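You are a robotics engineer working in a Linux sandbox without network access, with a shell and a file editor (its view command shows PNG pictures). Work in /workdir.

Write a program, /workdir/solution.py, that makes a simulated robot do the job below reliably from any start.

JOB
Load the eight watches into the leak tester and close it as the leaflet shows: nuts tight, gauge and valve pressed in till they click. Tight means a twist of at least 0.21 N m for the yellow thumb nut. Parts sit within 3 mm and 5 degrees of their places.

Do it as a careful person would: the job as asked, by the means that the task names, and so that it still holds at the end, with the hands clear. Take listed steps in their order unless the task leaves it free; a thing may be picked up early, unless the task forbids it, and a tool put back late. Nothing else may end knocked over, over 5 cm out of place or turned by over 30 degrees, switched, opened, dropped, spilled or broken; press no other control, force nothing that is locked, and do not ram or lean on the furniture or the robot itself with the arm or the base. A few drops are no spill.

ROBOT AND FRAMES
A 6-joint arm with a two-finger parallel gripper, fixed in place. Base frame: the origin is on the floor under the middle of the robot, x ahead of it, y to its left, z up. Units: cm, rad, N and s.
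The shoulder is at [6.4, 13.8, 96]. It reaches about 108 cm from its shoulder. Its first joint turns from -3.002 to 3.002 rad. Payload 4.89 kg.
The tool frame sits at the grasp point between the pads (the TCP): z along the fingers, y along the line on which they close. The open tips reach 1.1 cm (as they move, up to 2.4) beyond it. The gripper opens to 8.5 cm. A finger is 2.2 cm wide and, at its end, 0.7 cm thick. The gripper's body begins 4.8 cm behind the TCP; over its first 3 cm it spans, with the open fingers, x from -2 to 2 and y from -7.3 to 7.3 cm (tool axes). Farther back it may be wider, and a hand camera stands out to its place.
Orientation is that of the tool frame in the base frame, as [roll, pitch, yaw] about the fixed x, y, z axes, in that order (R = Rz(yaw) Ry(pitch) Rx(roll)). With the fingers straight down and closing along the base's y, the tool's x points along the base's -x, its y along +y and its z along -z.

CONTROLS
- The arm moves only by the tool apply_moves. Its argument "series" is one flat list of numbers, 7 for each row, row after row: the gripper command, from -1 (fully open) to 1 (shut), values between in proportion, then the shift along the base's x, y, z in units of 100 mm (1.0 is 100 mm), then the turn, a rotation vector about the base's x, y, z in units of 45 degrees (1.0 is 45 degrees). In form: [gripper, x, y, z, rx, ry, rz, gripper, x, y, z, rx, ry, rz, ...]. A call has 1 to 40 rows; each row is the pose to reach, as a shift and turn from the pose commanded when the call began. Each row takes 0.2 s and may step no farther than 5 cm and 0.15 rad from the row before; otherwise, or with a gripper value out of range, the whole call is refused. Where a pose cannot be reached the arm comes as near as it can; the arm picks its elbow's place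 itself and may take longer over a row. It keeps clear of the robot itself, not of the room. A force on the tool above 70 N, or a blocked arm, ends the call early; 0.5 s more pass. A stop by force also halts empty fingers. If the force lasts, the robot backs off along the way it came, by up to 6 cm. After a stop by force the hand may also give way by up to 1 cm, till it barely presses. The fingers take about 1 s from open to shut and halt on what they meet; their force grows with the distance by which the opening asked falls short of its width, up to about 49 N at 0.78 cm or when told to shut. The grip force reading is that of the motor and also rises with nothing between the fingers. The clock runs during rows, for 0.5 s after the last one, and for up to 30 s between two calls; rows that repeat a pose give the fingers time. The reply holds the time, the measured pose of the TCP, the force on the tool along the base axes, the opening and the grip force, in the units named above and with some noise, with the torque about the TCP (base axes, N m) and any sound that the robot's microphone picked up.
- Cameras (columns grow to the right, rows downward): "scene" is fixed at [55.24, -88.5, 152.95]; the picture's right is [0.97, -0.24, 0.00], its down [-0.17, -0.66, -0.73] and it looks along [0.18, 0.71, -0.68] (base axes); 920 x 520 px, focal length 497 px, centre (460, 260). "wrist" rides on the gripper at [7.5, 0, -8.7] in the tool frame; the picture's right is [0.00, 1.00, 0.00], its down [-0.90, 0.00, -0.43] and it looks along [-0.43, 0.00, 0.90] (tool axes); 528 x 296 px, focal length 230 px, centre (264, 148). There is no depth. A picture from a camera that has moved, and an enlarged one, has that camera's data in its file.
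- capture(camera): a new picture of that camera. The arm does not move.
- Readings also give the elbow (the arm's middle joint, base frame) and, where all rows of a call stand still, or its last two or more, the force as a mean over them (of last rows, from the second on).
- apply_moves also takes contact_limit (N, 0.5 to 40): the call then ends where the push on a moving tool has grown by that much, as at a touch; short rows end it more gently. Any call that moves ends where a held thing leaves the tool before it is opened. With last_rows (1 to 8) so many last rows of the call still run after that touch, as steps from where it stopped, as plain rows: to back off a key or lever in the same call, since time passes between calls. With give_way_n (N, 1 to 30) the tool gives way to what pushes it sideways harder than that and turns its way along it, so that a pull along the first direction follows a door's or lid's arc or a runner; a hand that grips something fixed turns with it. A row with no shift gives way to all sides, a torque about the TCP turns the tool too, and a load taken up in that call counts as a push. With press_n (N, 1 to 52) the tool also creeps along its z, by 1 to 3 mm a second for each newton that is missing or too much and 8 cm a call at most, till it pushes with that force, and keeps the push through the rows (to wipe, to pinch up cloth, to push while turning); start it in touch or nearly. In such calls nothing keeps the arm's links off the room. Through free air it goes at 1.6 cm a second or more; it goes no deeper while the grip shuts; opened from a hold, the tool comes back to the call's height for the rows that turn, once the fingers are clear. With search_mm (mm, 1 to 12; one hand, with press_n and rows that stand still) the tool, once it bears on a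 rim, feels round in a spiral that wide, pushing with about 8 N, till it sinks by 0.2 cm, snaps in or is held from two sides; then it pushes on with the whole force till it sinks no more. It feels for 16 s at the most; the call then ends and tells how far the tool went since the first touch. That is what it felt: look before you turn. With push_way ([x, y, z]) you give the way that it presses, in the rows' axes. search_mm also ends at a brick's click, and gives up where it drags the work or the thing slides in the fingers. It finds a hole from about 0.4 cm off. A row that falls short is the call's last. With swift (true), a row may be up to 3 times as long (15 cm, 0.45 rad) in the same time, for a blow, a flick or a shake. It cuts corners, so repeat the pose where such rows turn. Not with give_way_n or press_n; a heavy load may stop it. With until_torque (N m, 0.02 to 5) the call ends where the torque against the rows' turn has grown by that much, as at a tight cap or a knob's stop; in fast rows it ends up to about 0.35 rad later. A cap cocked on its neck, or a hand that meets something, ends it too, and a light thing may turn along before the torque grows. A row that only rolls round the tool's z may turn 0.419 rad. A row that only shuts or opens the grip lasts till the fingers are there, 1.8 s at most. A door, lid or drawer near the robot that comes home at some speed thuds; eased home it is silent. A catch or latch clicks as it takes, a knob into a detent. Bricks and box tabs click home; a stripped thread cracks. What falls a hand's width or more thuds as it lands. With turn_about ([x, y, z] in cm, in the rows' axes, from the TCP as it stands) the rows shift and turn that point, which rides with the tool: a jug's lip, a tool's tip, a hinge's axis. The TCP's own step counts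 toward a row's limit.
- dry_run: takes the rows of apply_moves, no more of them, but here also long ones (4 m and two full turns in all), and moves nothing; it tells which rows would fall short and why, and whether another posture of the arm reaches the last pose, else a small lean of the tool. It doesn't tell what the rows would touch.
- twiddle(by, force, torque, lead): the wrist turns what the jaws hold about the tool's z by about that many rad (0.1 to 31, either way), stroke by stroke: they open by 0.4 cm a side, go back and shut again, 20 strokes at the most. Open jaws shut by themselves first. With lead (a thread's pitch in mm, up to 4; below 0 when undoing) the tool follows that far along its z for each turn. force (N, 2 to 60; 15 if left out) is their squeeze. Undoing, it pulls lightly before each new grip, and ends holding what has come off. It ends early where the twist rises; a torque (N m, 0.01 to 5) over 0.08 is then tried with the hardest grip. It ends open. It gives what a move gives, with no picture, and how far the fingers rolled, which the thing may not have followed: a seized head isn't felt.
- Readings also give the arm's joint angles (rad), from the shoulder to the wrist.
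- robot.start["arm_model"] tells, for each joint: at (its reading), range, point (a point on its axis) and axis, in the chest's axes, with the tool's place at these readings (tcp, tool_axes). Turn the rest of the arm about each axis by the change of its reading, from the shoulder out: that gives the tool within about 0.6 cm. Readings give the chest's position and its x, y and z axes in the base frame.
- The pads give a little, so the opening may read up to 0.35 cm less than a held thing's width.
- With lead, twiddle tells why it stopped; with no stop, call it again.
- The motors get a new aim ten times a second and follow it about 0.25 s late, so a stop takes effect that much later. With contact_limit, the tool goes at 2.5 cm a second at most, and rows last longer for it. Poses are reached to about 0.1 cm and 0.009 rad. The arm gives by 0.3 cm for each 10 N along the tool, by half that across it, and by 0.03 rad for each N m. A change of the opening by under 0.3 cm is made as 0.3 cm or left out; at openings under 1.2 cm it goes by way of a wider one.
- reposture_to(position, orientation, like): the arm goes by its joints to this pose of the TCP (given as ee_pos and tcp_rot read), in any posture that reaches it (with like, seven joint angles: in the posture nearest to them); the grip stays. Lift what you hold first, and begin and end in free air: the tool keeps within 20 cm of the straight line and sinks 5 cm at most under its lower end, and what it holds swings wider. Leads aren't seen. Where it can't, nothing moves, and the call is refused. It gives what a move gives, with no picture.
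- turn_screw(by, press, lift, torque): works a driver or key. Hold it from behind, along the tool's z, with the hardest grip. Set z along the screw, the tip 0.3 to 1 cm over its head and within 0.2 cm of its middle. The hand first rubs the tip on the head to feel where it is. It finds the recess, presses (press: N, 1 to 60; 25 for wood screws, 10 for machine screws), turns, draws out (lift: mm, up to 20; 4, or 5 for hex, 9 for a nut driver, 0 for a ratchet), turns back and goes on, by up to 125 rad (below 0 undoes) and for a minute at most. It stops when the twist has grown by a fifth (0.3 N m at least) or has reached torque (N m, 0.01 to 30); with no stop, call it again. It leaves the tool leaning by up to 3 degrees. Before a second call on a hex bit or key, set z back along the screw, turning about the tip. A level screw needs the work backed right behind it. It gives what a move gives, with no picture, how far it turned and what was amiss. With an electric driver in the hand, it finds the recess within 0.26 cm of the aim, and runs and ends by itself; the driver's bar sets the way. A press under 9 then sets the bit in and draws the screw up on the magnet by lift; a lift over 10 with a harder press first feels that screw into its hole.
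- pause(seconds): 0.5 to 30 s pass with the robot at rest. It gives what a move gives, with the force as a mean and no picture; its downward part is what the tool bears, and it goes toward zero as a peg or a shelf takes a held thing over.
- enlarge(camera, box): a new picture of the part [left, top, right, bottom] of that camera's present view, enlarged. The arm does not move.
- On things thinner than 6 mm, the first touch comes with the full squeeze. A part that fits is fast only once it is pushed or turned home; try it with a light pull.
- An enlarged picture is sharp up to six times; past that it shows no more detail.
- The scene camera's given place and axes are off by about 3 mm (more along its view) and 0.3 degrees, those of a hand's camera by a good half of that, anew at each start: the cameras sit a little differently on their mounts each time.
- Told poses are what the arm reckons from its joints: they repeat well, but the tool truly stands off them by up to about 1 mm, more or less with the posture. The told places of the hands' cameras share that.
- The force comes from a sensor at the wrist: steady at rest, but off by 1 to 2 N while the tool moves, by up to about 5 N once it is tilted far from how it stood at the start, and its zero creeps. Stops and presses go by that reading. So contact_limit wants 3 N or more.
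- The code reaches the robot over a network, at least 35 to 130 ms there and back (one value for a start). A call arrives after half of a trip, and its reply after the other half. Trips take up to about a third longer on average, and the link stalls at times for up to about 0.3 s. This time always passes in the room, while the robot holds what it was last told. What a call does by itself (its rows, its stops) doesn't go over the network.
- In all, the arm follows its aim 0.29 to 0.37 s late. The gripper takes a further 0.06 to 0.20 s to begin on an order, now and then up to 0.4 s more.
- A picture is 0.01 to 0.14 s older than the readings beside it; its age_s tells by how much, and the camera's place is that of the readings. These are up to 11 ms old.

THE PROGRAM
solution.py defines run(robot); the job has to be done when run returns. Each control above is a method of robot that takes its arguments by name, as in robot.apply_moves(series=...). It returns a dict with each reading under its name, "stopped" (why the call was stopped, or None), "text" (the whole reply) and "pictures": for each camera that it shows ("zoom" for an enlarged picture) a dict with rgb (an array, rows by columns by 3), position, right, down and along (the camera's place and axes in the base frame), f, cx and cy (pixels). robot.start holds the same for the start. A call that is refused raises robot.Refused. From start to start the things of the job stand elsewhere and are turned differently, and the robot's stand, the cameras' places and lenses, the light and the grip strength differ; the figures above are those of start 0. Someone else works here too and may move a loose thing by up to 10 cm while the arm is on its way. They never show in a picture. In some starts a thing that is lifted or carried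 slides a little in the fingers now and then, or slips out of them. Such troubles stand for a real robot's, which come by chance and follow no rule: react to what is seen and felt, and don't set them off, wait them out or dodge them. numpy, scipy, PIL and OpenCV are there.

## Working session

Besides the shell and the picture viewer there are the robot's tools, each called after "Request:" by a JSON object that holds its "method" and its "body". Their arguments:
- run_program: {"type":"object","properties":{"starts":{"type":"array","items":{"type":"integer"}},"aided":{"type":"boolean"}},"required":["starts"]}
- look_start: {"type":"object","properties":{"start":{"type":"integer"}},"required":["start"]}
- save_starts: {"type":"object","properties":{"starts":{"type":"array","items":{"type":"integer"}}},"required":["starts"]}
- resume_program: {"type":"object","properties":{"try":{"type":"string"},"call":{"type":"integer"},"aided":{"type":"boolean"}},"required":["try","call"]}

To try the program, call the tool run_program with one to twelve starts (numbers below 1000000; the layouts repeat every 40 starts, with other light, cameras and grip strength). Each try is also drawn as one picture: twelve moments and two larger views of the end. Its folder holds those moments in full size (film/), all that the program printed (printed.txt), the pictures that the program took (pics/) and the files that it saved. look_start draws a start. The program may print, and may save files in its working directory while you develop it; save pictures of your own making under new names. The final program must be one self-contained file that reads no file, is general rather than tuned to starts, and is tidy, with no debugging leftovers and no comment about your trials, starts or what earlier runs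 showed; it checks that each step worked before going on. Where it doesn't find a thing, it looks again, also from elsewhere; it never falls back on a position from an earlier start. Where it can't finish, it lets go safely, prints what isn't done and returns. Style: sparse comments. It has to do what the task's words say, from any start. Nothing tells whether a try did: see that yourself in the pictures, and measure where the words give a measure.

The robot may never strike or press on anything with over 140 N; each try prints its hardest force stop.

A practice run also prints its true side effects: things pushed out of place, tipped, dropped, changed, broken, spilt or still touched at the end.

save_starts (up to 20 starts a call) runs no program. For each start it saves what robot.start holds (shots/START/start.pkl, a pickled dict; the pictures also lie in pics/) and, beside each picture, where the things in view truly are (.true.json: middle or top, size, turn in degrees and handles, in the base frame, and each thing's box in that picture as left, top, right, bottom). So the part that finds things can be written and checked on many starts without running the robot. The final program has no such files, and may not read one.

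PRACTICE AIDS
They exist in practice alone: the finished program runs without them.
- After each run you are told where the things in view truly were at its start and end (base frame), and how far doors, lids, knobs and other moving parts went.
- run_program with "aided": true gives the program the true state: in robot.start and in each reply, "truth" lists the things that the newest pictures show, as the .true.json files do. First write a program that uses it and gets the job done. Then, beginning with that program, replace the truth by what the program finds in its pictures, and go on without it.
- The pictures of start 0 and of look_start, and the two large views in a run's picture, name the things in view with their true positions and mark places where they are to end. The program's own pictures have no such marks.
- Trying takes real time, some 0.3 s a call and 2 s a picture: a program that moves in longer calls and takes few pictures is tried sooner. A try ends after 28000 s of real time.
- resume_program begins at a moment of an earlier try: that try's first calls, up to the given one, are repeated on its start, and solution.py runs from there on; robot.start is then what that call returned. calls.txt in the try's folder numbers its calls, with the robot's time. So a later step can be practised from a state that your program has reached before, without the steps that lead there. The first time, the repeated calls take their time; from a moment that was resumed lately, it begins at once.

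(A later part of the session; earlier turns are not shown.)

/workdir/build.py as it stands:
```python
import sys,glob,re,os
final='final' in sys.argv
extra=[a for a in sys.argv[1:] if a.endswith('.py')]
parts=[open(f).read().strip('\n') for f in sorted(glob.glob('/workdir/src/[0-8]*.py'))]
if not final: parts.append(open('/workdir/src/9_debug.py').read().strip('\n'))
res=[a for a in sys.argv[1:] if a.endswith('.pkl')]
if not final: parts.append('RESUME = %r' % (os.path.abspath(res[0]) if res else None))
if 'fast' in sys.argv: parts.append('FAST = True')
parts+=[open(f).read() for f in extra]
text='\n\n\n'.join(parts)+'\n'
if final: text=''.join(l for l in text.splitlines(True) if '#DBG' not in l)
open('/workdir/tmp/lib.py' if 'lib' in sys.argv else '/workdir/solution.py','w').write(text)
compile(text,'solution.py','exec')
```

```bash
cd /workdir && cat src/6_hand.py src/7_scout.py src/9_debug.py
```

```text
class Load:
    """A held part: its pose in the tool frame and how it looked when it was taken."""

    def __init__(self, kind, pose, width, bias, support):
        self.kind, self.pose, self.width, self.bias, self.support = kind, pose, width, bias, support
        self.origin = None

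    @property
    def grip(self):
        return Grip(inverse(self.pose), self.width, 0.0)


class Hand:
    def __init__(self, robot):
        self.robot, self.arm = robot, Arm(robot)
        self.optics = View(robot.start["pictures"]["wrist"])
        self.lens = inverse(self.arm.pose) @ self.optics.given
        self.mount, self.gain, self.level = np.eye(4), 1.0, 70.0
        self.bench, self.held = None, None

    def look(self, point=None, span=0.0):
        if point is None:
            picture = self.robot.capture(camera="wrist")["pictures"]["wrist"]
        else:
            q, size = carry(inverse(self.arm.pose @ self.lens @ self.mount), point), self.optics.size
            half = np.clip(span * self.optics.f / q[2] / size[1], 1 / 12, 0.49) * size
            middle = np.clip(q[:2] / q[2] * self.optics.f + self.optics.centre, half, size - half)
            box = [float(v) for v in (*(middle - half), *(middle + half))]
            picture = self.robot.enlarge(camera="wrist", box=box)["pictures"]["zoom"]
        return View(picture, self.mount, self.gain, self.arm.pose, self.arm.width, self.level)

    def views_of(self, kind, T, held=False):
        """Close pictures of a part. A held part rides with the camera, so they are tied to the tool."""
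        shape = SHAPES[kind]
        views = [self.look(shape.middle(T), shape.radius + 1.3)]
        for spot in carry(T, STUDS + UP * 1.4) if kind == "lid" else carry(T, [UP * 1.7]) if kind == "disc" else []:
            if views[0].sees(spot[None], [(kind, T)])[0]:
                views.append(self.look(spot, 2.2))
        for view in views if held else []:
            view.given = self.arm.pose @ self.lens
            view.remount(self.mount)
        return views

    def facing(self, point, distance, yaw, lean=0.0):
        for more in np.arange(0.0, 0.7, 0.1):
            R = turned(heading(bearing(point - self.arm.hip) - PI / 2) * more) @ pointing(yaw, lean)
            T = frame(point - R @ (self.lens[:3, 3] + distance * unit([-0.24, 0, 0.97])), R)
            if self.arm.spare(T) > 1.0:
                break
        return self.arm.within(T, 1.0)

    def face(self, point, distance, yaw, lean=0.0):
        for farther in (0, 8, 16, 24):
            T = self.raised(self.facing(point, distance + farther, yaw, lean))
            if self.leaflet_gap([T]) > 5.0:
                break
        self.travel(self.arm.within(T))

    def views_around(self, point, span, start):
        choices, views, sights = [], [], []
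        probes = point + np.vstack([UP * 0.8, heading(np.arange(6) * PI / 3) * span / 4 + UP * 0.3])
        for yaw, lean in product(start + np.arange(8) * PI / 4, (0.35, 0.0)):
            T = self.raised(self.facing(point, max(30.0, 2.4 * span), yaw, lean))
            if self.arm.reaches(T) and self.leaflet_gap([T]) > 5.0:
                eye, hidden = carry(T, self.lens[:3, 3]), np.zeros(len(probes), bool)
                for kind, S in self.bench.tester:
                    hidden |= SHAPES[kind].hides(carry(inverse(S), probes), carry(inverse(S), eye), 0.0)
                choices.append((T, unit(eye - point), 0.3 * lean - 1.2 * hidden.mean()))
        for _ in range(min(3, len(choices))):
            T, sight, _ = max(choices, key=lambda c: c[2] + min([0.8] + [np.linalg.norm(c[1] - s) for s in sights]))
            sights.append(sight)
            self.travel(T)
            views.append(self.look(point, span))
        return views

    @property
    def load(self):
        return [(self.held.kind, self.arm.pose @ self.held.pose)] if self.held else []

    def body(self):
        points = [hand_corners(1.0)[0]]
        for box in hand_boxes(self.arm.width):
            axes = [np.linspace(low, high, int((high - low) / 1.6) + 2) for low, high in box.T]
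            points.append(np.stack(np.meshgrid(*axes), -1).reshape(-1, 3))
        if self.held:
            points.append(carry(self.held.pose, SHAPES[self.held.kind].cloud))
        return np.vstack(points)

    def raised(self, T, over=0.0):
        lack = max(self.bench.ceiling, over) - np.vstack([carry(T, self.body()), self.arm.underside(T)])[:, 2].min()
        return shifted(T, UP * max(lack, 0.0))

    def over_all(self, way):
        """A way with one rise and one fall that keeps a load clear of all that is known."""
        relief, body, need = self.bench.relief(), self.body(), []
        for T in way:
            P = np.vstack([carry(T, body), self.arm.underside(T)])
            lack = (relief[cells_of(P, 2)] + 1.5 - P[:, 2]).max()
            need.append(np.clip(T[2, 3] + lack, T[2, 3], self.raised(T)[2, 3]))
        need = np.max([need, np.append(need[1:], 0), np.append(0, need[:-1])], axis=0)
        need = np.minimum(np.maximum.accumulate(need), np.maximum.accumulate(need[::-1])[::-1])
        return [shifted(T, UP * (z - T[2, 3])) for T, z in zip(way, need)]

    def leaflet_gap(self, poses):
        if not len(self.bench.leaflet):
            return np.inf
        body = self.body()
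        return cKDTree(self.bench.leaflet).query(np.vstack([carry(T, body) for T in poses]))[0].min()

    def go(self, *goals, **options):
        stopped = self.arm.move(*goals, **options)
        if self.held and (self.arm.empty or "left the tool" in (stopped or "")):
            raise Slipped
        return stopped

    def travel(self, goal):
        arm = self.arm
        for pull in (0.0, 6.0, 12.0, 20.0):
            ends = [shifted(T, -pull * heading(bearing(T[:3, 3] - arm.hip))) for T in (arm.aim, goal)]
            across = arm.steps(*ends, 2.0 if self.held else 3.8)
            way = [arm.aim] + arm.steps(arm.aim, ends[0], 2.0) + across + arm.steps(ends[1], goal, 2.0)
            way = [arm.within(T, 0.5) for T in (self.over_all(way) if self.held else map(self.raised, way))]
            if self.leaflet_gap(way) > min(3.0, self.leaflet_gap([way[0], way[-1]]) - 0.1):
                break
        first, last = (shifted(T, UP * min(4.0, high[2, 3] - T[2, 3]))
                       for T, high in ((arm.aim, way[0]), (goal, way[-1])))
        path = [arm.aim, first, *way, last, goal]
        path = [b for a, b in zip(path, path[1:]) if np.linalg.norm(a - b) > 0.01]
        if path and self.go(*path, rest=2, pace=2.5 if self.held else 4.0):
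            raise Setback("the arm was stopped on its way")
        arm.resync()

    def withdraw(self, over=0.0):
        self.travel(self.arm.within(self.raised(self.arm.aim, over), 0.5))

    def close_on(self, part, grip, final):
        """Shuts the fingers and measures how the part sits between them; False if it is not there."""
        self.arm.open(grip.width - 0.3 if part.kind in ("watch", "spacer", "nut") else 0.0)
        log("closed", self.arm.width, self.arm.state["grasp_force"])  #DBG
        if self.arm.empty or not grip.width - 0.5 < self.arm.width < grip.width + 0.3:
            return False
        tool, near = self.arm.pose, self.bench.near(part)
        views = self.views_of(part.kind, part.pose, True)
        fit = refit(views, part.kind, part.pose, near, part.inspected)
        if part.inspected and tilt_of(part.pose) < 1.0:
            shifts = [refine(views, part.kind, fit.pose, LOOSE, near, reach) for reach in (0.15, 0.4)]
            fit = max(fit, *shifts, key=lambda fit: fit.support)
        free = refine(views, part.kind, fit.pose, LOOSE, others=near, reach=0.08)
        log("gripped", fit, "free", show(inverse(fit.pose) @ free.pose), "in tool", show(inverse(tool) @ fit.pose @ grip.tool))  #DBG
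        keep("grip", views, part.kind, fit.pose)  #DBG
        bias = inverse(free.pose) @ fit.pose
        self.held = Load(part.kind, inverse(tool) @ fit.pose, self.arm.width, bias, fit.support)
        if part.kind == "watch" and final and crown_side(views[0], fit.pose) < 0:
            self.held.pose, self.held.bias = self.held.pose @ HALF_TURN, HALF_TURN @ self.held.bias @ HALF_TURN
        if part.kind in LARGE and not self.bench.on_tester(part.middle, 1.0):
            self.held.origin = fit.pose
        self.bench.vacate(part)
        return True

    def has_slid(self):
        """Measures the load again and tells whether it has moved in the fingers."""
        held, tool = self.held, self.arm.pose
        was, axes = tool @ held.pose, tool[:3, :3]
        views = self.views_of(held.kind, was, True)
        fits = [refine(views, held.kind, was, LOOSE, reach=reach) for reach in (0.08, 0.3)]
        if max(fit.support for fit in fits) < 0.9 * held.support:
            pads = carry(tool, UP * (tip_reach(held.width) - 0.5))
            swings = [about(pads, axes[:, 1] * angle) @ was for angle in 0.5 * np.sinh(np.arange(-15, 16) * 0.12)]
            if held.kind in ("disc", "lid", "nut"):
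                swings += [was @ frame(yaw=angle) for angle in np.arange(-12, 13) * 0.03]
            for T in scan(views[:1], held.kind, swings, grid(1.2, 17, axes[:, 0], axes[:, 2]), 0.15, keep=4):
                fits.append(refine(views, held.kind, T, LOOSE, reach=0.2))
        best, same = max(fits, key=lambda fit: fit.support), judge(views, held.kind, was)
        now = best.pose @ held.bias
        slid = best.support > same.support + 0.04 and displacement(held.kind, was, now) > 0.1
        log("in hand", best, "same %.2f of %.2f" % (same.support, held.support), "change", show(inverse(was) @ now), "SLID" if slid else "")  #DBG
        keep("hand", views, held.kind, was)  #DBG
        if slid:
            held.pose = inverse(tool) @ now
        return slid

    def holding_at(self, goal, height=0.0):
        return shifted(goal, UP * height) @ inverse(self.held.pose)

    def height_over(self, goal):
        return self.load[0][1][2, 3] - goal[2, 3]

    def lower(self, goal, start, force=6.0):
        """Brings the load down onto its goal till it touches; returns the height that is left."""
        if not self.go(self.holding_at(goal, start), pace=0.5, contact_limit=force):
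            self.arm.resync()
            self.go(self.holding_at(goal, -0.6), pace=0.4, contact_limit=force, rest=0)
        log("lowered", show(inverse(goal) @ self.load[0][1]), self.arm.state["force"])  #DBG
        return self.height_over(goal)

    def press(self, force, rows=8, stroke=0 * UP, **options):
        """Pushes straight down, draws the hand through a stroke, then eases off."""
        arm, down = self.arm, [0.0, 0.0, -1.0]
        self.go(*[arm.aim] * rows, shifted(arm.aim, stroke), pace=0.4, rest=0, press_n=force, push_way=down, **options)
        arm.aim = arm.pose
        self.go(arm.aim, rest=5, press_n=2.0, push_way=down)
        arm.aim = arm.pose

    def push_at(self, poses, clearance, force=0.0, stroke=0 * UP):
        """Touches, presses or sweeps with the shut fingers from the first pose that has room; False if none has."""
        arm, bench = self.arm, self.bench
        points = bench.obstacles(poses[0][:3, 3], bench.things())
        for T in poses:
            over, way = shifted(T, UP * 2.8), [shifted(T, share * stroke) for share in (0.0, 0.3, 0.6, 1.0)]
            free = (arm.reaches(S, 1.0) and room(S, 0, 0, points, bench.z) > clearance for S in way)
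            if arm.reaches(over) and all(free):
                arm.open(0.0)
                self.travel(over)
                touched = self.go(T, pace=0.4, contact_limit=10.0, rest=0)
                if touched and force:
                    self.press(force, 15, stroke)
                elif stroke.any():
                    self.go(way[-1], pace=0.4, contact_limit=5.0)
                self.go(shifted(over, arm.pose[:3, 3] * [1, 1, 0] - T[:3, 3] * [1, 1, 0]))
                self.withdraw()
                arm.open(5.0)
                return True
        return False

    def let_go(self, gap=0.3):
        width, self.held = self.held.width, None
        self.arm.open(width + 0.2 + 2 * gap)
class Scout:
    def __init__(self, hand):
        self.hand, self.arm, self.bench = hand, hand.arm, None
        self.reference, self.upset = None, False

    def find_tester(self):
        hand, picture = self.hand, self.hand.robot.start["pictures"]["scene"]
        scene = View(picture, gain=mat_gain(picture))
        mat = largest(mat_cells(scene))
        centre = np.median(CELLS[mat], axis=0) if mat.sum() > 500 else np.append(1.5 * self.arm.pose[:2, 3], BENCH)
        ahead = bearing(centre - self.arm.hip)
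        for inward, aside in ((12, 0), (4, 25), (4, -25), (22, 0), (12, 50), (12, -50)):
            point = centre - inward * heading(ahead) + aside * heading(ahead + PI / 2)
            self.arm.move(hand.facing(point, 52, bearing(point - self.arm.hip), 0.1))
            hand.gain = mat_gain(hand.robot.capture(camera="wrist")["pictures"]["wrist"])
            view = hand.look()
            likely = seeds(view, "base", BENCH, view.uncovered([]))
            fits = [match(view, "base", place, BENCH, 2.0) for place, _ in likely]
            best = max((fit for fit in fits if fit.seen > 200), key=lambda fit: fit.support, default=None)
            log("base", best)  #DBG
            if best and best.support > 0.6:
                plate = carry(best.pose, heading(np.arange(24) * PI / 12) * 8 + UP * PLATE_TOP)
                grey = np.median(view.sample(view.rgb, view.project(plate)), axis=0) / hand.gain
                log("gain", hand.gain, grey.mean() / grey, grey)  #DBG
                hand.gain = grey.mean() / grey
                self.bench = hand.bench = Bench(best.pose)
                self.bench.add_mat(scene)
                return
        raise Trouble("the tester was not found")

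    def survey(self):
        hand, bench, yaw = self.hand, self.bench, yaw_of(self.bench.base)
        for ahead in (14, 24):
            if bench.leaflet_foot is None:
                hand.face(carry(bench.base, (ahead, 0, 0)), 56, yaw, 0.15)
                view = hand.look()
                bench.add_mat(view)
                bench.find_leaflet(view)
        views = []
        for turn, lean in ((-1.5, 0.0), (-0.8, 0.5), (0.0, 0.0), (0.8, 0.5), (1.5, 0.0), (2.4, -0.45)):
            hand.face(carry(bench.base, UP * 2), 27, yaw + turn, lean)
            views.append(hand.look())
        hand.mount, bench.base = calibrate(views, bench.base)
        bench.z = bench.base[2, 3]
        keep("calib", views, "base", bench.base)  #DBG
        spots = carry(bench.base, [(-13, 36, 0), (8, 36, 0), (8, -3, 0), (-13, -3, 0), (-13, -43, 0), (8, -43, 0)])
        hand.level = np.median([self.look_at(spot, 48, yaw).level for spot in spots])
        log("map", show(bench.base), hand.level, *["\n   %s r%.2f" % (fit, fit.rank) for fit in sorted(bench.loose, key=lambda f: f.kind)])  #DBG
        self.record()

    def look_at(self, point, distance, yaw):
        self.hand.face(point, distance, yaw, 0.05)
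        view = self.hand.look(point, 0.32 * distance)
        self.bench.add_mat(view)
        self.bench.update(view)
        keep("scout", [view], "base", self.bench.base)  #DBG
        return view

    def top_view(self):
        middle = carry(self.bench.base, UP * 4)
        self.hand.face(middle, 38, yaw_of(self.bench.base) - 1.5, -0.2)
        return self.hand.look(middle, 14.5)

    def record(self):
        self.reference = self.top_view()

    def check_tester(self, kind, turn):
        bench, view = self.bench, self.top_view()
        steps = np.arange(-15.0, 15.0, 0.12)
        places = np.dstack(np.meshgrid(steps, steps, [3.0], indexing="ij")) + bench.base[:3, 3]
        free = np.minimum(*(v.sample(v.uncovered(bench.known), v.project(places)) for v in (view, self.reference)))
        spots = blobs(changed(view, self.reference, places) & (free > 0.5), places, 0.8, 30.0)
        spots = [spot for spot in spots if bench.on_tester(spot, 2.0)]
        log("changes", np.round(spots, 1).tolist())  #DBG
        keep("top", [view, self.reference], kind, bench.base)  #DBG
        self.upset |= bool(spots)
        if spots and kind in LARGE and kind in bench.last_seen:
            self.inspect_from_above(kind, bench.last_seen[kind], turn)
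        for spot in spots[:3]:
            if bench.lacking(kind) > 0:
                self.inspect(kind, bench.landings(kind, view.eye, spot), turn)

    def measure(self, kind, middles, turn=0.0, hints=()):
        """How a part lies that has its middle near one of some points, or None."""
        bench, shape = self.bench, SHAPES[kind]
        point = middles[0] + UP * min(2.0, (middles[-1][2] - middles[0][2]) / 2)
        views = self.hand.views_around(point, shape.radius + 3.2, yaw_of(bench.base) + turn)
        if len(views) < 2:
            return None
        others = [(other, T) for other, T in bench.tester + bench.known
                  if apart(T, frame(point)) < SHAPES[other].radius + 12]
        twins = [shape.middle(T) for other, T in others if other == kind]

        def possible(fit):
            sunk = bench.z - carry(fit.pose, shape.hull)[:, 2].min()
            new = all(np.linalg.norm(fit.middle - twin) > 0.8 for twin in twins)
            return new and sunk < (0.6 if kind in LARGE else 0.35)

        hints = list(hints) + [shifted(bench.base, UP * RING_TOP)] * (kind == "barrel")
        fits = [polish(views, kind, T, others, 0.3) for T in hints]
        fits = list(filter(possible, fits + [other for fit in fits for other in lookalikes(views, fit, others)]))
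        for middle in middles:
            if not any(fit.merit > 0.8 for fit in fits):
                fits += filter(possible, locate(views, kind, middle, others))
        best = max(fits, key=lambda fit: fit.evidence, default=Fit(kind, np.eye(4)))
        log("INSPECT", np.round(middles[0], 1), len(middles), best, truth_near(self.hand.robot, kind, point))  #DBG
        keep("inspect", views, kind, best.pose, middles, others)  #DBG
        good = best.support > (0.55 if kind == "watch" else 0.45) and best.colour > 0.55
        return best if good and best.seen > (150 if kind in LARGE else 40) else None

    def inspect(self, kind, middles, turn=0.0, hints=()):
        fit = self.measure(kind, middles, turn, hints)
        if fit:
            self.bench.enter(fit)

    def inspect_from_above(self, kind, place, turn):
        self.inspect(kind, self.bench.landings(kind, place + UP * 40, place), turn)

    def search(self, kind):
        """Looks on the tester, where a part was last seen, and all over the mat, till all of its kind are known."""
        bench = self.bench
        last = bench.last_seen.get(kind, bench.base[:3, 3]) * [1, 1, 0] + UP * bench.z
        log("SEARCH", kind, bench.lacking(kind))  #DBG
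        for turn, shift in ((0.0, 0.0), (1.5, 9.0), (-1.5, 4.0)):
            raster = [(x + shift, y + 2 * shift, 0) for x in range(-36, 37, 18) for y in range(-96, 97, 24)]
            spots = [p for p in carry(bench.base, raster) if bench.inland(p) > -2 and not bench.behind_leaflet(p)
                     and np.linalg.norm((p - self.arm.hip)[:2]) < 112]
            tried = []
            self.check_tester(kind, turn)
            for spot in [last] + sorted(spots, key=lambda p: np.linalg.norm(p - last)):
                if bench.lacking(kind) <= 0:
                    return
                view = self.look_at(spot, 36, yaw_of(bench.base) + turn)
                for place in sorted(bench.oddities(view, kind), key=lambda p: np.linalg.norm(p - last)):
                    if bench.lacking(kind) > 0 and all(np.linalg.norm(place - p) > 2.5 for p in tried):
                        tried.append(place)
                        self.inspect(kind, bench.landings(kind, view.eye, place), turn)
                if spot is last and (kind in LARGE or bench.on_tester(last)) and bench.lacking(kind) > 0:
                    self.inspect_from_above(kind, last, turn)

    def finds_more(self, kind):
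        lacking = self.bench.lacking(kind)
        if lacking > 0:
            self.search(kind)
        return self.bench.lacking(kind) < lacking

    def check_seat(self, place):
        for kind in self.bench.last_seen:
            if kind in SMALL and self.bench.lacking(kind) > 0:
                self.inspect_from_above(kind, place, 0.8)
import pickle, time
LOG = []
FAST = False


def log(*a):
    if not LOG:
        LOG.append(open("log.txt", "w"))
    print(*a, file=LOG[0], flush=True)


def extra(state):
    known = ("time", "ee_pos", "tcp_rot", "force", "mean force", "moment", "grip_width", "grasp_force", "joint", "elbow", "chest", "stopped")
    return " | ".join(l[:200] for l in state["text"].split("\n") if not l.startswith(known))


def show(T):
    return "[%.2f %.2f %.2f y%.1f t%.1f]" % (*T[:3, 3], np.degrees(yaw_of(T)), np.degrees(tilt_of(T)))


KEPT = [0]


def keep(tag, views, *data):
    KEPT[0] += 1
    slim = [dict(rgb=np.clip(v.rgb, 0, 255).astype(np.uint8), f=v.f, cx=v.centre[0], cy=v.centre[1], position=v.eye, right=v.pose[:3, 0], down=v.pose[:3, 1], along=v.pose[:3, 2], tool=v.tool, width=2 * v.hand[0, 0, 1], level=v.level) for v in views]
    pickle.dump((slim, *data), open("k%03d_%s_%s.pkl" % (KEPT[0], tag, data[0]), "wb"))


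def unkeep(path):
    slim, *data = pickle.load(open(path, "rb"))
    return [[View(p, tool=p["tool"], width=p["width"], level=p.get("level", 70.0)) for p in slim], *data]


def truth_near(robot, kind, point):
    word = {"ring": "sealing ring", "lid": "pressure lid"}.get(kind, kind)
    near = [t for t in getattr(robot, "seen", []) if word in t["name"] and "centre" in t]
    near.sort(key=lambda t: np.linalg.norm(np.array(t["centre"]) - point))
    return "TRUTH " + str([(t["centre"], t.get("yaw"), t.get("tilt")) for t in near[:1]])


class Counted:
    def __init__(self, robot):
        self.inner, self.start, self.calls = robot, robot.start, 0
        self.Refused, self.seen, self.now = robot.Refused, [], robot.start
        if RESUME:
            self.start = pickle.load(open(RESUME, "rb"))["start"]

    def __getattr__(self, name):
        def call(**k):
            self.calls += 1
            r = getattr(self.inner, name)(**k)
            if r.get("truth"):
                self.seen = r["truth"]
            return r
        return call


def checkpoint(job, name):
    hand, bench = job.hand, job.bench
    state = dict(calls=job.robot.calls, done=job.done, lens=hand.lens, mount=hand.mount, gain=hand.gain, level=hand.level, aim=job.arm.aim, grip=job.arm.grip, start=START[0],
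                 bench={k: v for k, v in vars(bench).items() if k != "loose"}, loose=[dict(vars(f), barred=[]) for f in bench.loose])
    pickle.dump(state, open("c%03d.pkl" % job.robot.calls, "wb"))
    log("\n=====", name, "call", job.robot.calls, "time", job.arm.state["time"], "cpu %.0f" % time.process_time())


START = [None]


def resumed(robot):
    if not RESUME:
        START[0] = {k: v for k, v in robot.start.items()}
        return None
    state = pickle.load(open(RESUME, "rb"))
    now, robot.start, robot.calls = getattr(robot, "now", {}), state["start"], state["calls"]
    START[0] = state["start"]
    job = Job(robot)
    job.done, hand = state["done"], job.hand
    hand.lens, hand.mount, hand.gain, job.arm.aim, job.arm.grip = (state[k] for k in ("lens", "mount", "gain", "aim", "grip"))
    if "ee_pos" in now:
        job.arm.state = now
    if job.arm.aim is None:
        job.arm.aim = job.arm.pose
    hand.level = state.get("level", 70.0)
    job.scout.bench = hand.bench = job.bench = Bench(state["bench"]["base"])
    vars(job.bench).update(state["bench"])
    for d in state["loose"]:
        job.bench.loose.append(Fit(d["kind"], d["pose"]))
        vars(job.bench.loose[-1]).update(d)
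    job.planner = Planner(job.arm, job.bench)
    kinds = [k for k, _ in job.bench.fitted]
    if "lid" not in kinds and "watch" in kinds[-6:] and kinds[-1] != "disc":
        disc = [T for kind, T in job.bench.fitted if kind == "disc"][-1]
        job.pockets = Seat("watch", [disc @ frame(heading(a) * POCKET + UP * DISC_PLATE, yaw=a) for a in np.arange(4) * PI / 2], 0.5)
    if "ee_pos" in now:
        job.scout.record()
    return job
```

```bash
cd /workdir && grep -v "^  move" runs/050_start401/log.txt | cut -c1-220 | awk '/===== valve/{f=1} f' | head -70; grep -n "gauge" runs/050_start401/log.txt | cut -c1-200 | head -20; ls runs/050_start401 | grep -E "valve|gauge" | head -30
```

```text
===== valve call 471 time 1403.2 cpu 53

plan valve[85.74 -31.32 74.73 y102.0 t84.2] s0.69 c1.00 n121 RELAY tool [85.41 -29.80 76.74 y-77.8 t174.3] cost 0.66 0.8 goal [84.40 -37.84 74.65 y102.1 t82.8]
close valve[85.81 -31.31 74.65 y104.0 t82.9] s0.80 c1.00 n102 was [85.74 -31.32 74.73 y102.0 t84.2]
close valve[85.80 -31.26 74.64 y103.9 t82.8] s0.88 c1.00 n114 was [85.81 -31.31 74.65 y104.0 t82.9]
closed 1.58 49.7
gripped valve[85.78 -31.18 74.70 y103.3 t83.6] s0.75 c1.00 n44 free [-0.00 0.00 -0.00 y-0.0 t0.0] in tool [-0.09 -0.00 -0.10 y0.3 t0.8]
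forget gauge[81.93 -44.73 77.40 y-0.1 t179.3] s0.78 c1.00 n92
in hand valve[84.42 -37.79 87.88 y101.7 t82.4] s0.77 c1.00 n44 same 0.80 of 0.75 change [0.06 -0.01 0.03 y0.0 t0.4] 
lowered [-0.02 -0.00 -0.01 y-0.1 t0.2] [1.1, -0.1, 1.6]
SEARCH valve 1
changes []
forget gauge[82.11 -44.53 73.97 y0.0 t0.0] s0.41 c1.00 n96
INSPECT [ 83.6 -36.1  76.2] 1 valve[84.49 -37.95 74.57 y9.0 t82.0] s0.74 c1.00 n336 TRUTH []

plan valve[84.49 -37.95 74.57 y9.0 t82.0] s0.74 c1.00 n336 final tool [83.72 -34.28 76.78 y-78.2 t145.6] cost 2.03 0.8 goal [76.17 -21.94 75.98 y-135.3 t0.0]
close valve[84.47 -37.92 74.62 y9.3 t82.7] s0.90 c1.00 n89 was [84.49 -37.95 74.57 y9.0 t82.0]
BARRED stopped in row 7: the force on the tool changed by as much as was asked; the commanded pose now lies on the row's line, as far along as the tool got 0.41228196702397213 3.6

plan valve[84.47 -37.92 74.62 y9.3 t82.7] s0.74 c1.00 n336 RELAY tool [83.84 -34.91 76.59 y101.8 t180.0] cost 0.23 0.8 goal [84.39 -37.85 74.63 y9.4 t82.8]
close valve[84.47 -37.94 74.67 y9.3 t82.9] s0.89 c1.00 n112 was [84.47 -37.92 74.62 y9.3 t82.7]
closed 1.95 49.7
gripped valve[84.47 -37.96 74.68 y9.1 t83.0] s0.95 c1.00 n64 free [0.00 -0.00 0.00 y-0.0 t0.0] in tool [0.06 -0.01 0.06 y0.4 t0.0]
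in hand valve[84.39 -37.95 87.94 y9.2 t83.1] s0.91 c1.00 n64 same 0.94 of 0.95 change [-0.00 0.02 -0.02 y0.0 t0.1] 
lowered [0.04 -0.03 0.04 y0.0 t0.2] [0.9, -0.7, 1.5]
SEARCH valve 1
changes []
INSPECT [ 83.6 -36.   76.2] 1 valve[84.46 -37.80 74.56 y9.7 t82.1] s0.76 c1.00 n329 TRUTH []

plan valve[84.46 -37.80 74.56 y9.7 t82.1] s0.76 c1.00 n329 final tool [83.67 -34.13 76.75 y-77.9 t145.6] cost 2.15 0.8 goal [76.17 -21.94 75.98 y-135.3 t0.0]
close valve[84.43 -37.79 74.60 y9.7 t82.7] s0.90 c1.00 n89 was [84.46 -37.80 74.56 y9.7 t82.1]
BARRED stopped in row 7: the force on the tool changed by as much as was asked; the commanded pose now lies on the row's line, as far along as the tool got 0.4465080410103326 3.6

plan valve[84.43 -37.79 74.60 y9.7 t82.7] s0.76 c1.00 n329 RELAY tool [83.79 -34.78 76.57 y102.0 t180.0] cost 0.23 0.8 goal [84.39 -37.84 74.63 y9.8 t82.8]
close valve[84.44 -37.79 74.64 y9.8 t82.9] s0.88 c1.00 n112 was [84.43 -37.79 74.60 y9.7 t82.7]
closed 1.95 49.9
gripped valve[84.43 -37.83 74.70 y9.3 t83.1] s0.95 c1.00 n64 free [0.00 -0.00 0.00 y0.0 t0.0] in tool [0.03 -0.01 0.01 y0.7 t0.1]
in hand valve[84.49 -37.91 87.98 y9.9 t83.3] s0.91 c1.00 n64 same 0.92 of 0.95 change [-0.00 0.03 -0.04 y0.0 t0.1] 
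lowered [0.08 -0.03 0.00 y-0.1 t0.3] [1.0, -0.3, 1.4]
SEARCH valve 1
changes []
INSPECT [ 83.6 -35.9  76.2] 1 valve[84.47 -37.81 74.59 y10.9 t82.6] s0.73 c1.00 n331 TRUTH []

plan valve[84.47 -37.81 74.59 y10.9 t82.6] s0.73 c1.00 n331 final tool [83.68 -34.14 76.77 y-77.8 t145.6] cost 2.15 0.8 goal [76.17 -21.94 75.98 y-120.3 t0.0]
close valve[84.45 -37.79 74.64 y11.0 t83.0] s0.91 c1.00 n89 was [84.47 -37.81 74.59 y10.9 t82.6]
BARRED stopped in row 7: the force on the tool changed by as much as was asked; the commanded pose now lies on the row's line, as far along as the tool got 0.3328753568369933 3.6

plan valve[84.45 -37.79 74.64 y11.0 t83.0] s0.73 c1.00 n331 RELAY tool [83.80 -34.79 76.59 y102.3 t180.0] cost 0.23 0.8 goal [84.40 -37.84 74.65 y11.0 t82.8]
close valve[84.46 -37.80 74.65 y11.0 t82.9] s0.88 c1.00 n112 was [84.45 -37.79 74.64 y11.0 t83.0]
closed 1.95 50.2
gripped valve[84.48 -37.85 74.71 y10.4 t83.1] s0.93 c1.00 n61 free [0.00 0.00 -0.00 y0.0 t0.0] in tool [0.02 -0.01 -0.00 y0.5 t0.4]
in hand valve[84.50 -37.91 87.93 y11.2 t83.1] s0.95 c1.00 n61 same 0.95 of 0.93 change [0.01 0.02 -0.02 y0.0 t0.1] 
lowered [0.06 -0.04 -0.05 y-0.0 t0.2] [0.9, -0.4, 1.7]
SEARCH valve 1
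changes []
INSPECT [ 83.5 -36.   76.2] 1 valve[84.44 -37.87 74.61 y9.4 t82.5] s0.78 c1.00 n329 TRUTH []

plan valve[84.44 -37.87 74.61 y9.4 t82.5] s0.78 c1.00 n329 final tool [83.60 -34.21 76.79 y-77.1 t145.6] cost 2.11 0.8 goal [76.17 -21.94 75.98 y-135.3 t0.0]
close valve[84.43 -37.84 74.64 y9.8 t83.3] s0.84 c1.00 n90 was [84.44 -37.87 74.61 y9.4 t82.5]
BARRED stopped in row 7: the force on the tool changed by as much as was asked; the commanded pose now lies on the row's line, as far along as the tool got 0.5289041710379223 3.6

plan valve[84.43 -37.84 74.64 y9.8 t83.3] s0.78 c1.00 n329 RELAY tool [83.75 -34.84 76.57 y102.9 t180.0] cost 0.23 0.8 goal [84.42 -37.84 74.65 y9.6 t82.8]
close valve[84.43 -37.83 74.65 y9.6 t82.9] s0.87 c1.00 n114 was [84.43 -37.84 74.64 y9.8 t83.3]
closed 1.95 49.9
gripped valve[84.40 -37.87 74.69 y9.5 t83.0] s0.89 c1.00 n62 free [-0.00 -0.00 0.00 y-0.0 t0.0] in tool [0.08 -0.01 0.01 y0.3 t0.1]
in hand valve[84.41 -37.92 87.96 y9.5 t83.1] s0.92 c1.00 n62 same 0.95 of 0.89 change [-0.01 0.02 -0.02 y-0.0 t0.1] 
lowered [0.03 -0.05 0.00 y-0.0 t0.2] [1.0, -0.7, 1.4]
SEARCH valve 1
changes []
INSPECT [ 83.6 -36.   76.2] 1 valve[84.48 -37.85 74.59 y10.5 t82.2] s0.75 c1.00 n328 TRUTH []
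26:   gauge[80.10 -36.33 73.98 y0.0 t0.0] s0.65 c1.00 n124 r0.95 
260:forget gauge[80.03 -36.20 73.98 y0.1 t0.0] s0.65 c1.00 n124
556:forget gauge[81.93 -44.73 77.40 y-0.1 t179.3] s0.78 c1.00 n92
569:forget gauge[82.11 -44.53 73.97 y0.0 t0.0] s0.41 c1.00 n96
k108_wide_valve.pkl
k109_close_valve.pkl
k110_close_valve.pkl
k111_grip_valve.pkl
k112_hand_valve.pkl
k113_top_valve.pkl
k115_inspect_valve.pkl
k116_wide_valve.pkl
k117_close_valve.pkl
k118_wide_valve.pkl
k119_close_valve.pkl
k120_grip_valve.pkl
k121_hand_valve.pkl
k122_top_valve.pkl
k124_inspect_valve.pkl
k125_wide_valve.pkl
k126_close_valve.pkl
k127_wide_valve.pkl
k128_close_valve.pkl
k129_grip_valve.pkl
k130_hand_valve.pkl
k131_top_valve.pkl
k133_inspect_valve.pkl
k134_wide_valve.pkl
k135_close_valve.pkl
k136_wide_valve.pkl
k137_close_valve.pkl
k138_grip_valve.pkl
k139_hand_valve.pkl
k140_top_valve.pkl
```

```bash
cd /workdir && cat src/0_head.py src/3_arm.py
```

```text
"""Loads eight watches into the leak tester and closes it. Units: cm, rad, N."""
from collections import Counter
from contextlib import suppress
from functools import lru_cache
from itertools import chain, islice, product

import cv2
import numpy as np
from scipy.spatial import cKDTree
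from scipy.spatial.transform import Rotation

PI = np.pi
UP = np.array([0.0, 0.0, 1.0])
HALF_TURN = np.diag([-1.0, -1.0, 1.0, 1.0])
BENCH = 74.0


class Trouble(Exception):
    """A step that cannot be finished."""


class Setback(Trouble):
    """A mishap after which a step may be tried again."""


class Slipped(Trouble):
    """The held part has left the fingers."""


def unit(v):
    v = np.asarray(v, float)
    return v / (np.linalg.norm(v, axis=-1, keepdims=True) + 1e-12)


def wrap(angle, period=2 * PI):
    return (angle + period / 2) % period - period / 2


def heading(angle):
    return np.stack([np.cos(angle), np.sin(angle), 0 * angle], -1)


def bearing(v):
    return np.arctan2(v[1], v[0])


def turned(rotvec):
    return Rotation.from_rotvec(rotvec).as_matrix()


def rotvec(R):
    return Rotation.from_matrix(R).as_rotvec()


def frame(p=(0, 0, 0), R=None, yaw=0.0):
    T = np.eye(4)
    T[:3, :3] = turned(UP * yaw) if R is None else R
    T[:3, 3] = p
    return T


def inverse(T):
    return frame(-T[:3, :3].T @ T[:3, 3], T[:3, :3].T)


def carry(T, points):
    return np.asarray(points, float) @ T[:3, :3].T + T[:3, 3]


def shifted(T, step):
    return frame(T[:3, 3] + step, T[:3, :3])


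def about(pivot, turn):
    R = turned(turn)
    return frame(pivot - R @ pivot, R)


def yaw_of(T):
    return bearing(T[:3, 0])


def tilt_of(T):
    return np.arccos(np.clip(T[2, 2], -1, 1))


def apart(A, B):
    return np.linalg.norm(A[:2, 3] - B[:2, 3])


def pointing(yaw, lean=0.0):
    """Fingers down and leaning toward yaw, with the camera behind them."""
    return turned(UP * yaw) @ turned([0, -lean, 0]) @ np.diag([-1.0, 1.0, -1.0])
class Arm:
    def __init__(self, robot):
        self.robot, self.state = robot, robot.start
        model = robot.start["arm_model"]
        point, side = np.array(model["point"]), np.array(model["axis"][1])

        def length(a, b):
            return np.linalg.norm(np.cross(point[b] - point[a], side))

        self.hip = point[0] + robot.start["chest position"]
        self.offset = (point[5] - point[0]) @ side
        self.span, self.wrist = length(1, 3) + length(3, 4), length(4, 6) * np.sqrt(0.5)
        self.tool = np.linalg.norm(np.array(model["tcp"]) - point[6]) + self.wrist
        self.roll_limit = model["range"][6][1] - 0.06
        self.aim, self.grip, self.heard = self.pose, -1.0, ""

    @property
    def pose(self):
        return frame(self.state["ee_pos"], Rotation.from_euler("xyz", self.state["tcp_rot"]).as_matrix())

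    @property
    def width(self):
        return self.state["grip_width"]

    def posture(self, p, z):
        """The wrist's centre from the hip, the arm's heading and the way of the link before the wrist."""
        centre = p - self.tool * z - self.hip
        swing = bearing(centre) - np.arcsin(min(1.0, self.offset / np.linalg.norm(centre[:2])))
        return centre, swing, unit(np.cross(z, heading(swing + PI / 2)))

    def underside(self, T):
        centre, swing, link = self.posture(T[:3, 3], T[:3, 2])
        joint, aside = centre - self.wrist * link, -self.offset * heading(swing + PI / 2)
        spine = np.array([centre, joint, joint + aside / 2] + [(joint + aside) * k for k in (1.0, 0.9, 0.8, 0.7)])
        ball = np.vstack([-UP * 5.5, heading(np.arange(6) * PI / 3) * 4.5 - UP * 3.5])
        return (self.hip + spine[:, None] + ball).reshape(-1, 3)

    def solve(self, p, z):
        """Spare reach, and the tool's x axis at zero roll, for a TCP and finger direction."""
        centre, swing, link = self.posture(p, z)
        joint = centre - self.wrist * link
        reach = np.hypot(joint @ heading(swing), joint[2])
        return min(self.span - reach, reach - 18.0), -link

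    def roll(self, T):
        zero = self.solve(T[:3, 3], T[:3, 2])[1]
        return np.arctan2(np.cross(zero, T[:3, 0]) @ T[:3, 2], zero @ T[:3, 0])

    def spare(self, T):
        return self.solve(T[:3, 3], T[:3, 2])[0]

    def reaches(self, T, margin=0.5):
        return self.spare(T) > margin and abs(self.roll(T)) < self.roll_limit

    def within(self, T, margin=0.8):
        for _ in range(12):
            lack = margin - self.spare(T)
            if lack > 0.01:
                T = shifted(T, -lack * heading(bearing(T[:3, 3] - self.hip)))
        return T

    def between(self, A, B, t):
        p = A[:3, 3] + t * (B[:3, 3] - A[:3, 3])
        turn, roll = rotvec(B[:3, :3] @ A[:3, :3].T), self.roll(B) - self.roll(A)
        if np.linalg.norm(turn) < 0.5 and abs(roll) < 2.0:
            return frame(p, turned(t * turn) @ A[:3, :3])
        z = unit(A[:3, 2] + t * (B[:3, 2] - A[:3, 2]))
        x = turned(z * (self.roll(A) + t * roll)) @ self.solve(p, z)[1]
        return frame(p, np.column_stack([x, np.cross(z, x), z]))

    def steps(self, A, B, pace):
        turn = max(np.linalg.norm(rotvec(B[:3, :3] @ A[:3, :3].T)), abs(self.roll(B) - self.roll(A)))
        n = int(np.ceil(max(np.linalg.norm(B[:3, 3] - A[:3, 3]) / pace, turn / 0.12, 1)))
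        while True:
            poses = [self.between(A, B, (k + 1) / n) for k in range(n)]
            if all(np.linalg.norm(rotvec(b[:3, :3] @ a[:3, :3].T)) < 0.135 for a, b in zip([A] + poses, poses)):
                return poses
            n += 1 + n // 6

    def send(self, poses, **options):
        start, rows = self.aim, []
        for T in poses:
            turn = rotvec(T[:3, :3] @ start[:3, :3].T)
            rows += [self.grip, *(T[:3, 3] - start[:3, 3]) / 10, *turn / (PI / 4)]
        self.state = self.robot.apply_moves(series=[float(v) for v in rows], **options)
        self.aim = poses[-1]
        self.heard += "".join(line for line in self.state["text"].splitlines() if line.startswith("heard"))
        log("  move", len(poses), options, np.round(self.aim[:3, 3], 2), self.state["ee_pos"], self.state["force"], self.width, self.state["stopped"] and self.state["stopped"][:70], extra(self.state))  #DBG
        return self.state["stopped"]

    def move(self, *goals, pace=4.0, rest=1, **options):
        """Goes through the goals; returns why the arm stopped early, or None."""
        poses = []
        for goal in goals:
            poses += self.steps(poses[-1] if poses else self.aim, goal, pace)
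        poses = [self.within(T, 0.1) for T in poses]
        poses += poses[-1:] * rest
        while poses:
            n, start = 1, self.aim
            while n < min(len(poses), 40) and np.linalg.norm(rotvec(poses[n][:3, :3] @ start[:3, :3].T)) < 2.0:
                n += 1
            stopped = self.send(poses[:n], **options)
            if stopped:
                self.aim = self.nearest([start] + poses[:n])
                return stopped
            poses = poses[n:]
        return None

    def nearest(self, poses):
        here, best = self.pose, []
        for A, B in zip(poses, poses[1:]):
            way = B[:3, 3] - A[:3, 3]
            t = np.clip((here[:3, 3] - A[:3, 3]) @ way / (way @ way + 1e-9), 0, 1)
            best.append(self.between(A, B, t))
        T = min(best, key=lambda T: np.linalg.norm(T - here))
        return T if np.linalg.norm(T - here) < 0.3 else here

    def resync(self):
        """In free air the tool stands where it is commanded."""
        here = self.pose
        off = np.linalg.norm(here[:3, 3] - self.aim[:3, 3])
        turn = np.linalg.norm(rotvec(here[:3, :3] @ self.aim[:3, :3].T))
        self.aim = self.between(self.aim, here, 1.0 if off > 0.14 or turn > 0.014 else 0.3)

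    def open(self, width):
        self.grip = float(np.clip(1 - (width - 0.05) / 4.23, -1, 1))
        self.send([self.aim] * 3)

    @property
    def latched(self):
        """Whether a catch was heard to take, and not to let go again."""
        return max(self.heard.rfind("snap"), self.heard.rfind("click")) > self.heard.rfind("pop")

    @property
    def empty(self):
        """Whether the fingers have come as far as they were told to."""
        asked = 4.23 * (1 - self.grip) + 0.05
        return self.width < 0.2 or (self.width < asked + 0.06 and self.state["grasp_force"] < 10)
```

```bash
cd /workdir && sed -n 250,265p runs/050_start401/log.txt | cut -c1-200; cat runs/050_start401/printed.txt | head; cat tools/kv.py; python3 build.py lib >/dev/null; python3 tools/kv.py tmp/a.png 3 runs/050_start401/k108_wide_valve.pkl runs/050_start401/k114_scout_base.pkl runs/050_start401/k116_wide_valve.pkl runs/050_start401/k118_wide_valve.pkl runs/050_start401/k007_scout_base.pkl runs/050_start401/k123_scout_base.pkl
```

```text
  move 3 {} [ 82.06 -13.47  82.47] [82.01, -13.46, 82.47] [0.2, -0.5, 0.7] 4.69 None 
  move 4 {} [ 82.06 -13.47  89.72] [82.01, -13.46, 89.74] [0.2, -0.4, 0.2] 4.69 None 
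placed watch[82.19 -13.48 79.90 y-179.8 t1.2] s0.94 c1.00 n100 [-0.07 -0.00 -0.08 y0.6 t1.2]
  move 15 {} [ 86.34 -17.48 105.94] [86.26, -17.51, 105.92] [0.6, -0.8, -0.3] 4.69 None 
disc now False disc[86.11 -13.53 79.60 y89.7 t0.1] s0.99 c1.00 n170 same 0.62 [-0.02 -0.09 0.01 y0.1 t0.0]

plan watch[77.14 -57.09 73.96 y154.5 t0.1] s0.70 c1.00 n100 final tool [77.14 -57.09 76.43 y-25.5 t179.9] cost 0.59 0.8 goal [89.92 -13.53 79.99 y-0.4 t0.0]
  move 17 {} [ 76.65 -54.08  90.61] [76.69, -54.11, 90.61] [0.4, -0.7, 0.4] 4.69 None 
  move 3 {} [ 76.08 -56.24  89.71] [76.12, -56.26, 89.66] [0.4, -0.5, 0.5] 4.69 None 
  move 3 {} [ 76.09 -56.24  89.7 ] [76.12, -56.25, 89.66] [0.6, -0.3, 0.4] 5.48 None 
forget gauge[80.03 -36.20 73.98 y0.1 t0.0] s0.65 c1.00 n124
  move 4 {'contact_limit': 6.0} [ 77.16 -57.1   79.92] [77.16, -57.05, 79.9] [0.2, -0.7, 0.7] 5.48 None 
close watch[77.17 -57.08 73.95 y154.9 t0.1] s0.90 c1.00 n100 was [77.15 -57.10 73.95 y154.6 t0.1]
  move 1 {} [ 77.17 -57.08  79.42] [77.16, -57.05, 79.41] [0.1, -0.5, 0.5] 5.48 None 
  move 7 {'contact_limit': 5.0} [ 77.17 -57.08  76.42] [77.14, -57.04, 76.44] [0.5, -0.5, 0.7] 5.48 None 
  move 3 {} [ 77.17 -57.08  76.42] [77.16, -57.11, 76.42] [0.5, -0.9, 0.5] 3.89 None 
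Stopped: the valve could not be fitted. Not done: valve, gauge.
# python3 tools/kv.py out cols [-e] files : montage of kept views (with -e: model edges drawn)
import sys; sys.path[:0]=['/workdir/tmp','/workdir/tools']
from lib import *
from mont import mont
ims=[]
for f in [a for a in sys.argv[3:] if a[0]!='-']:
    views,kind,T,*_=unkeep(f)
    for v in views[:1] if '-1' in sys.argv else views:
        im=np.ascontiguousarray(np.clip(v.rgb,0,255).astype(np.uint8)[...,::-1])
        if '-e' in sys.argv:
            for u in v.edges(kind,T)[1]: cv2.circle(im,(int(u[0]),int(u[1])),1,(255,0,255),-1)
        cv2.putText(im,f.split('/')[-1][:-4],(3,14),0,0.45,(0,255,255),1); ims.append(im)
mont(sys.argv[1],ims,int(sys.argv[2]))
```

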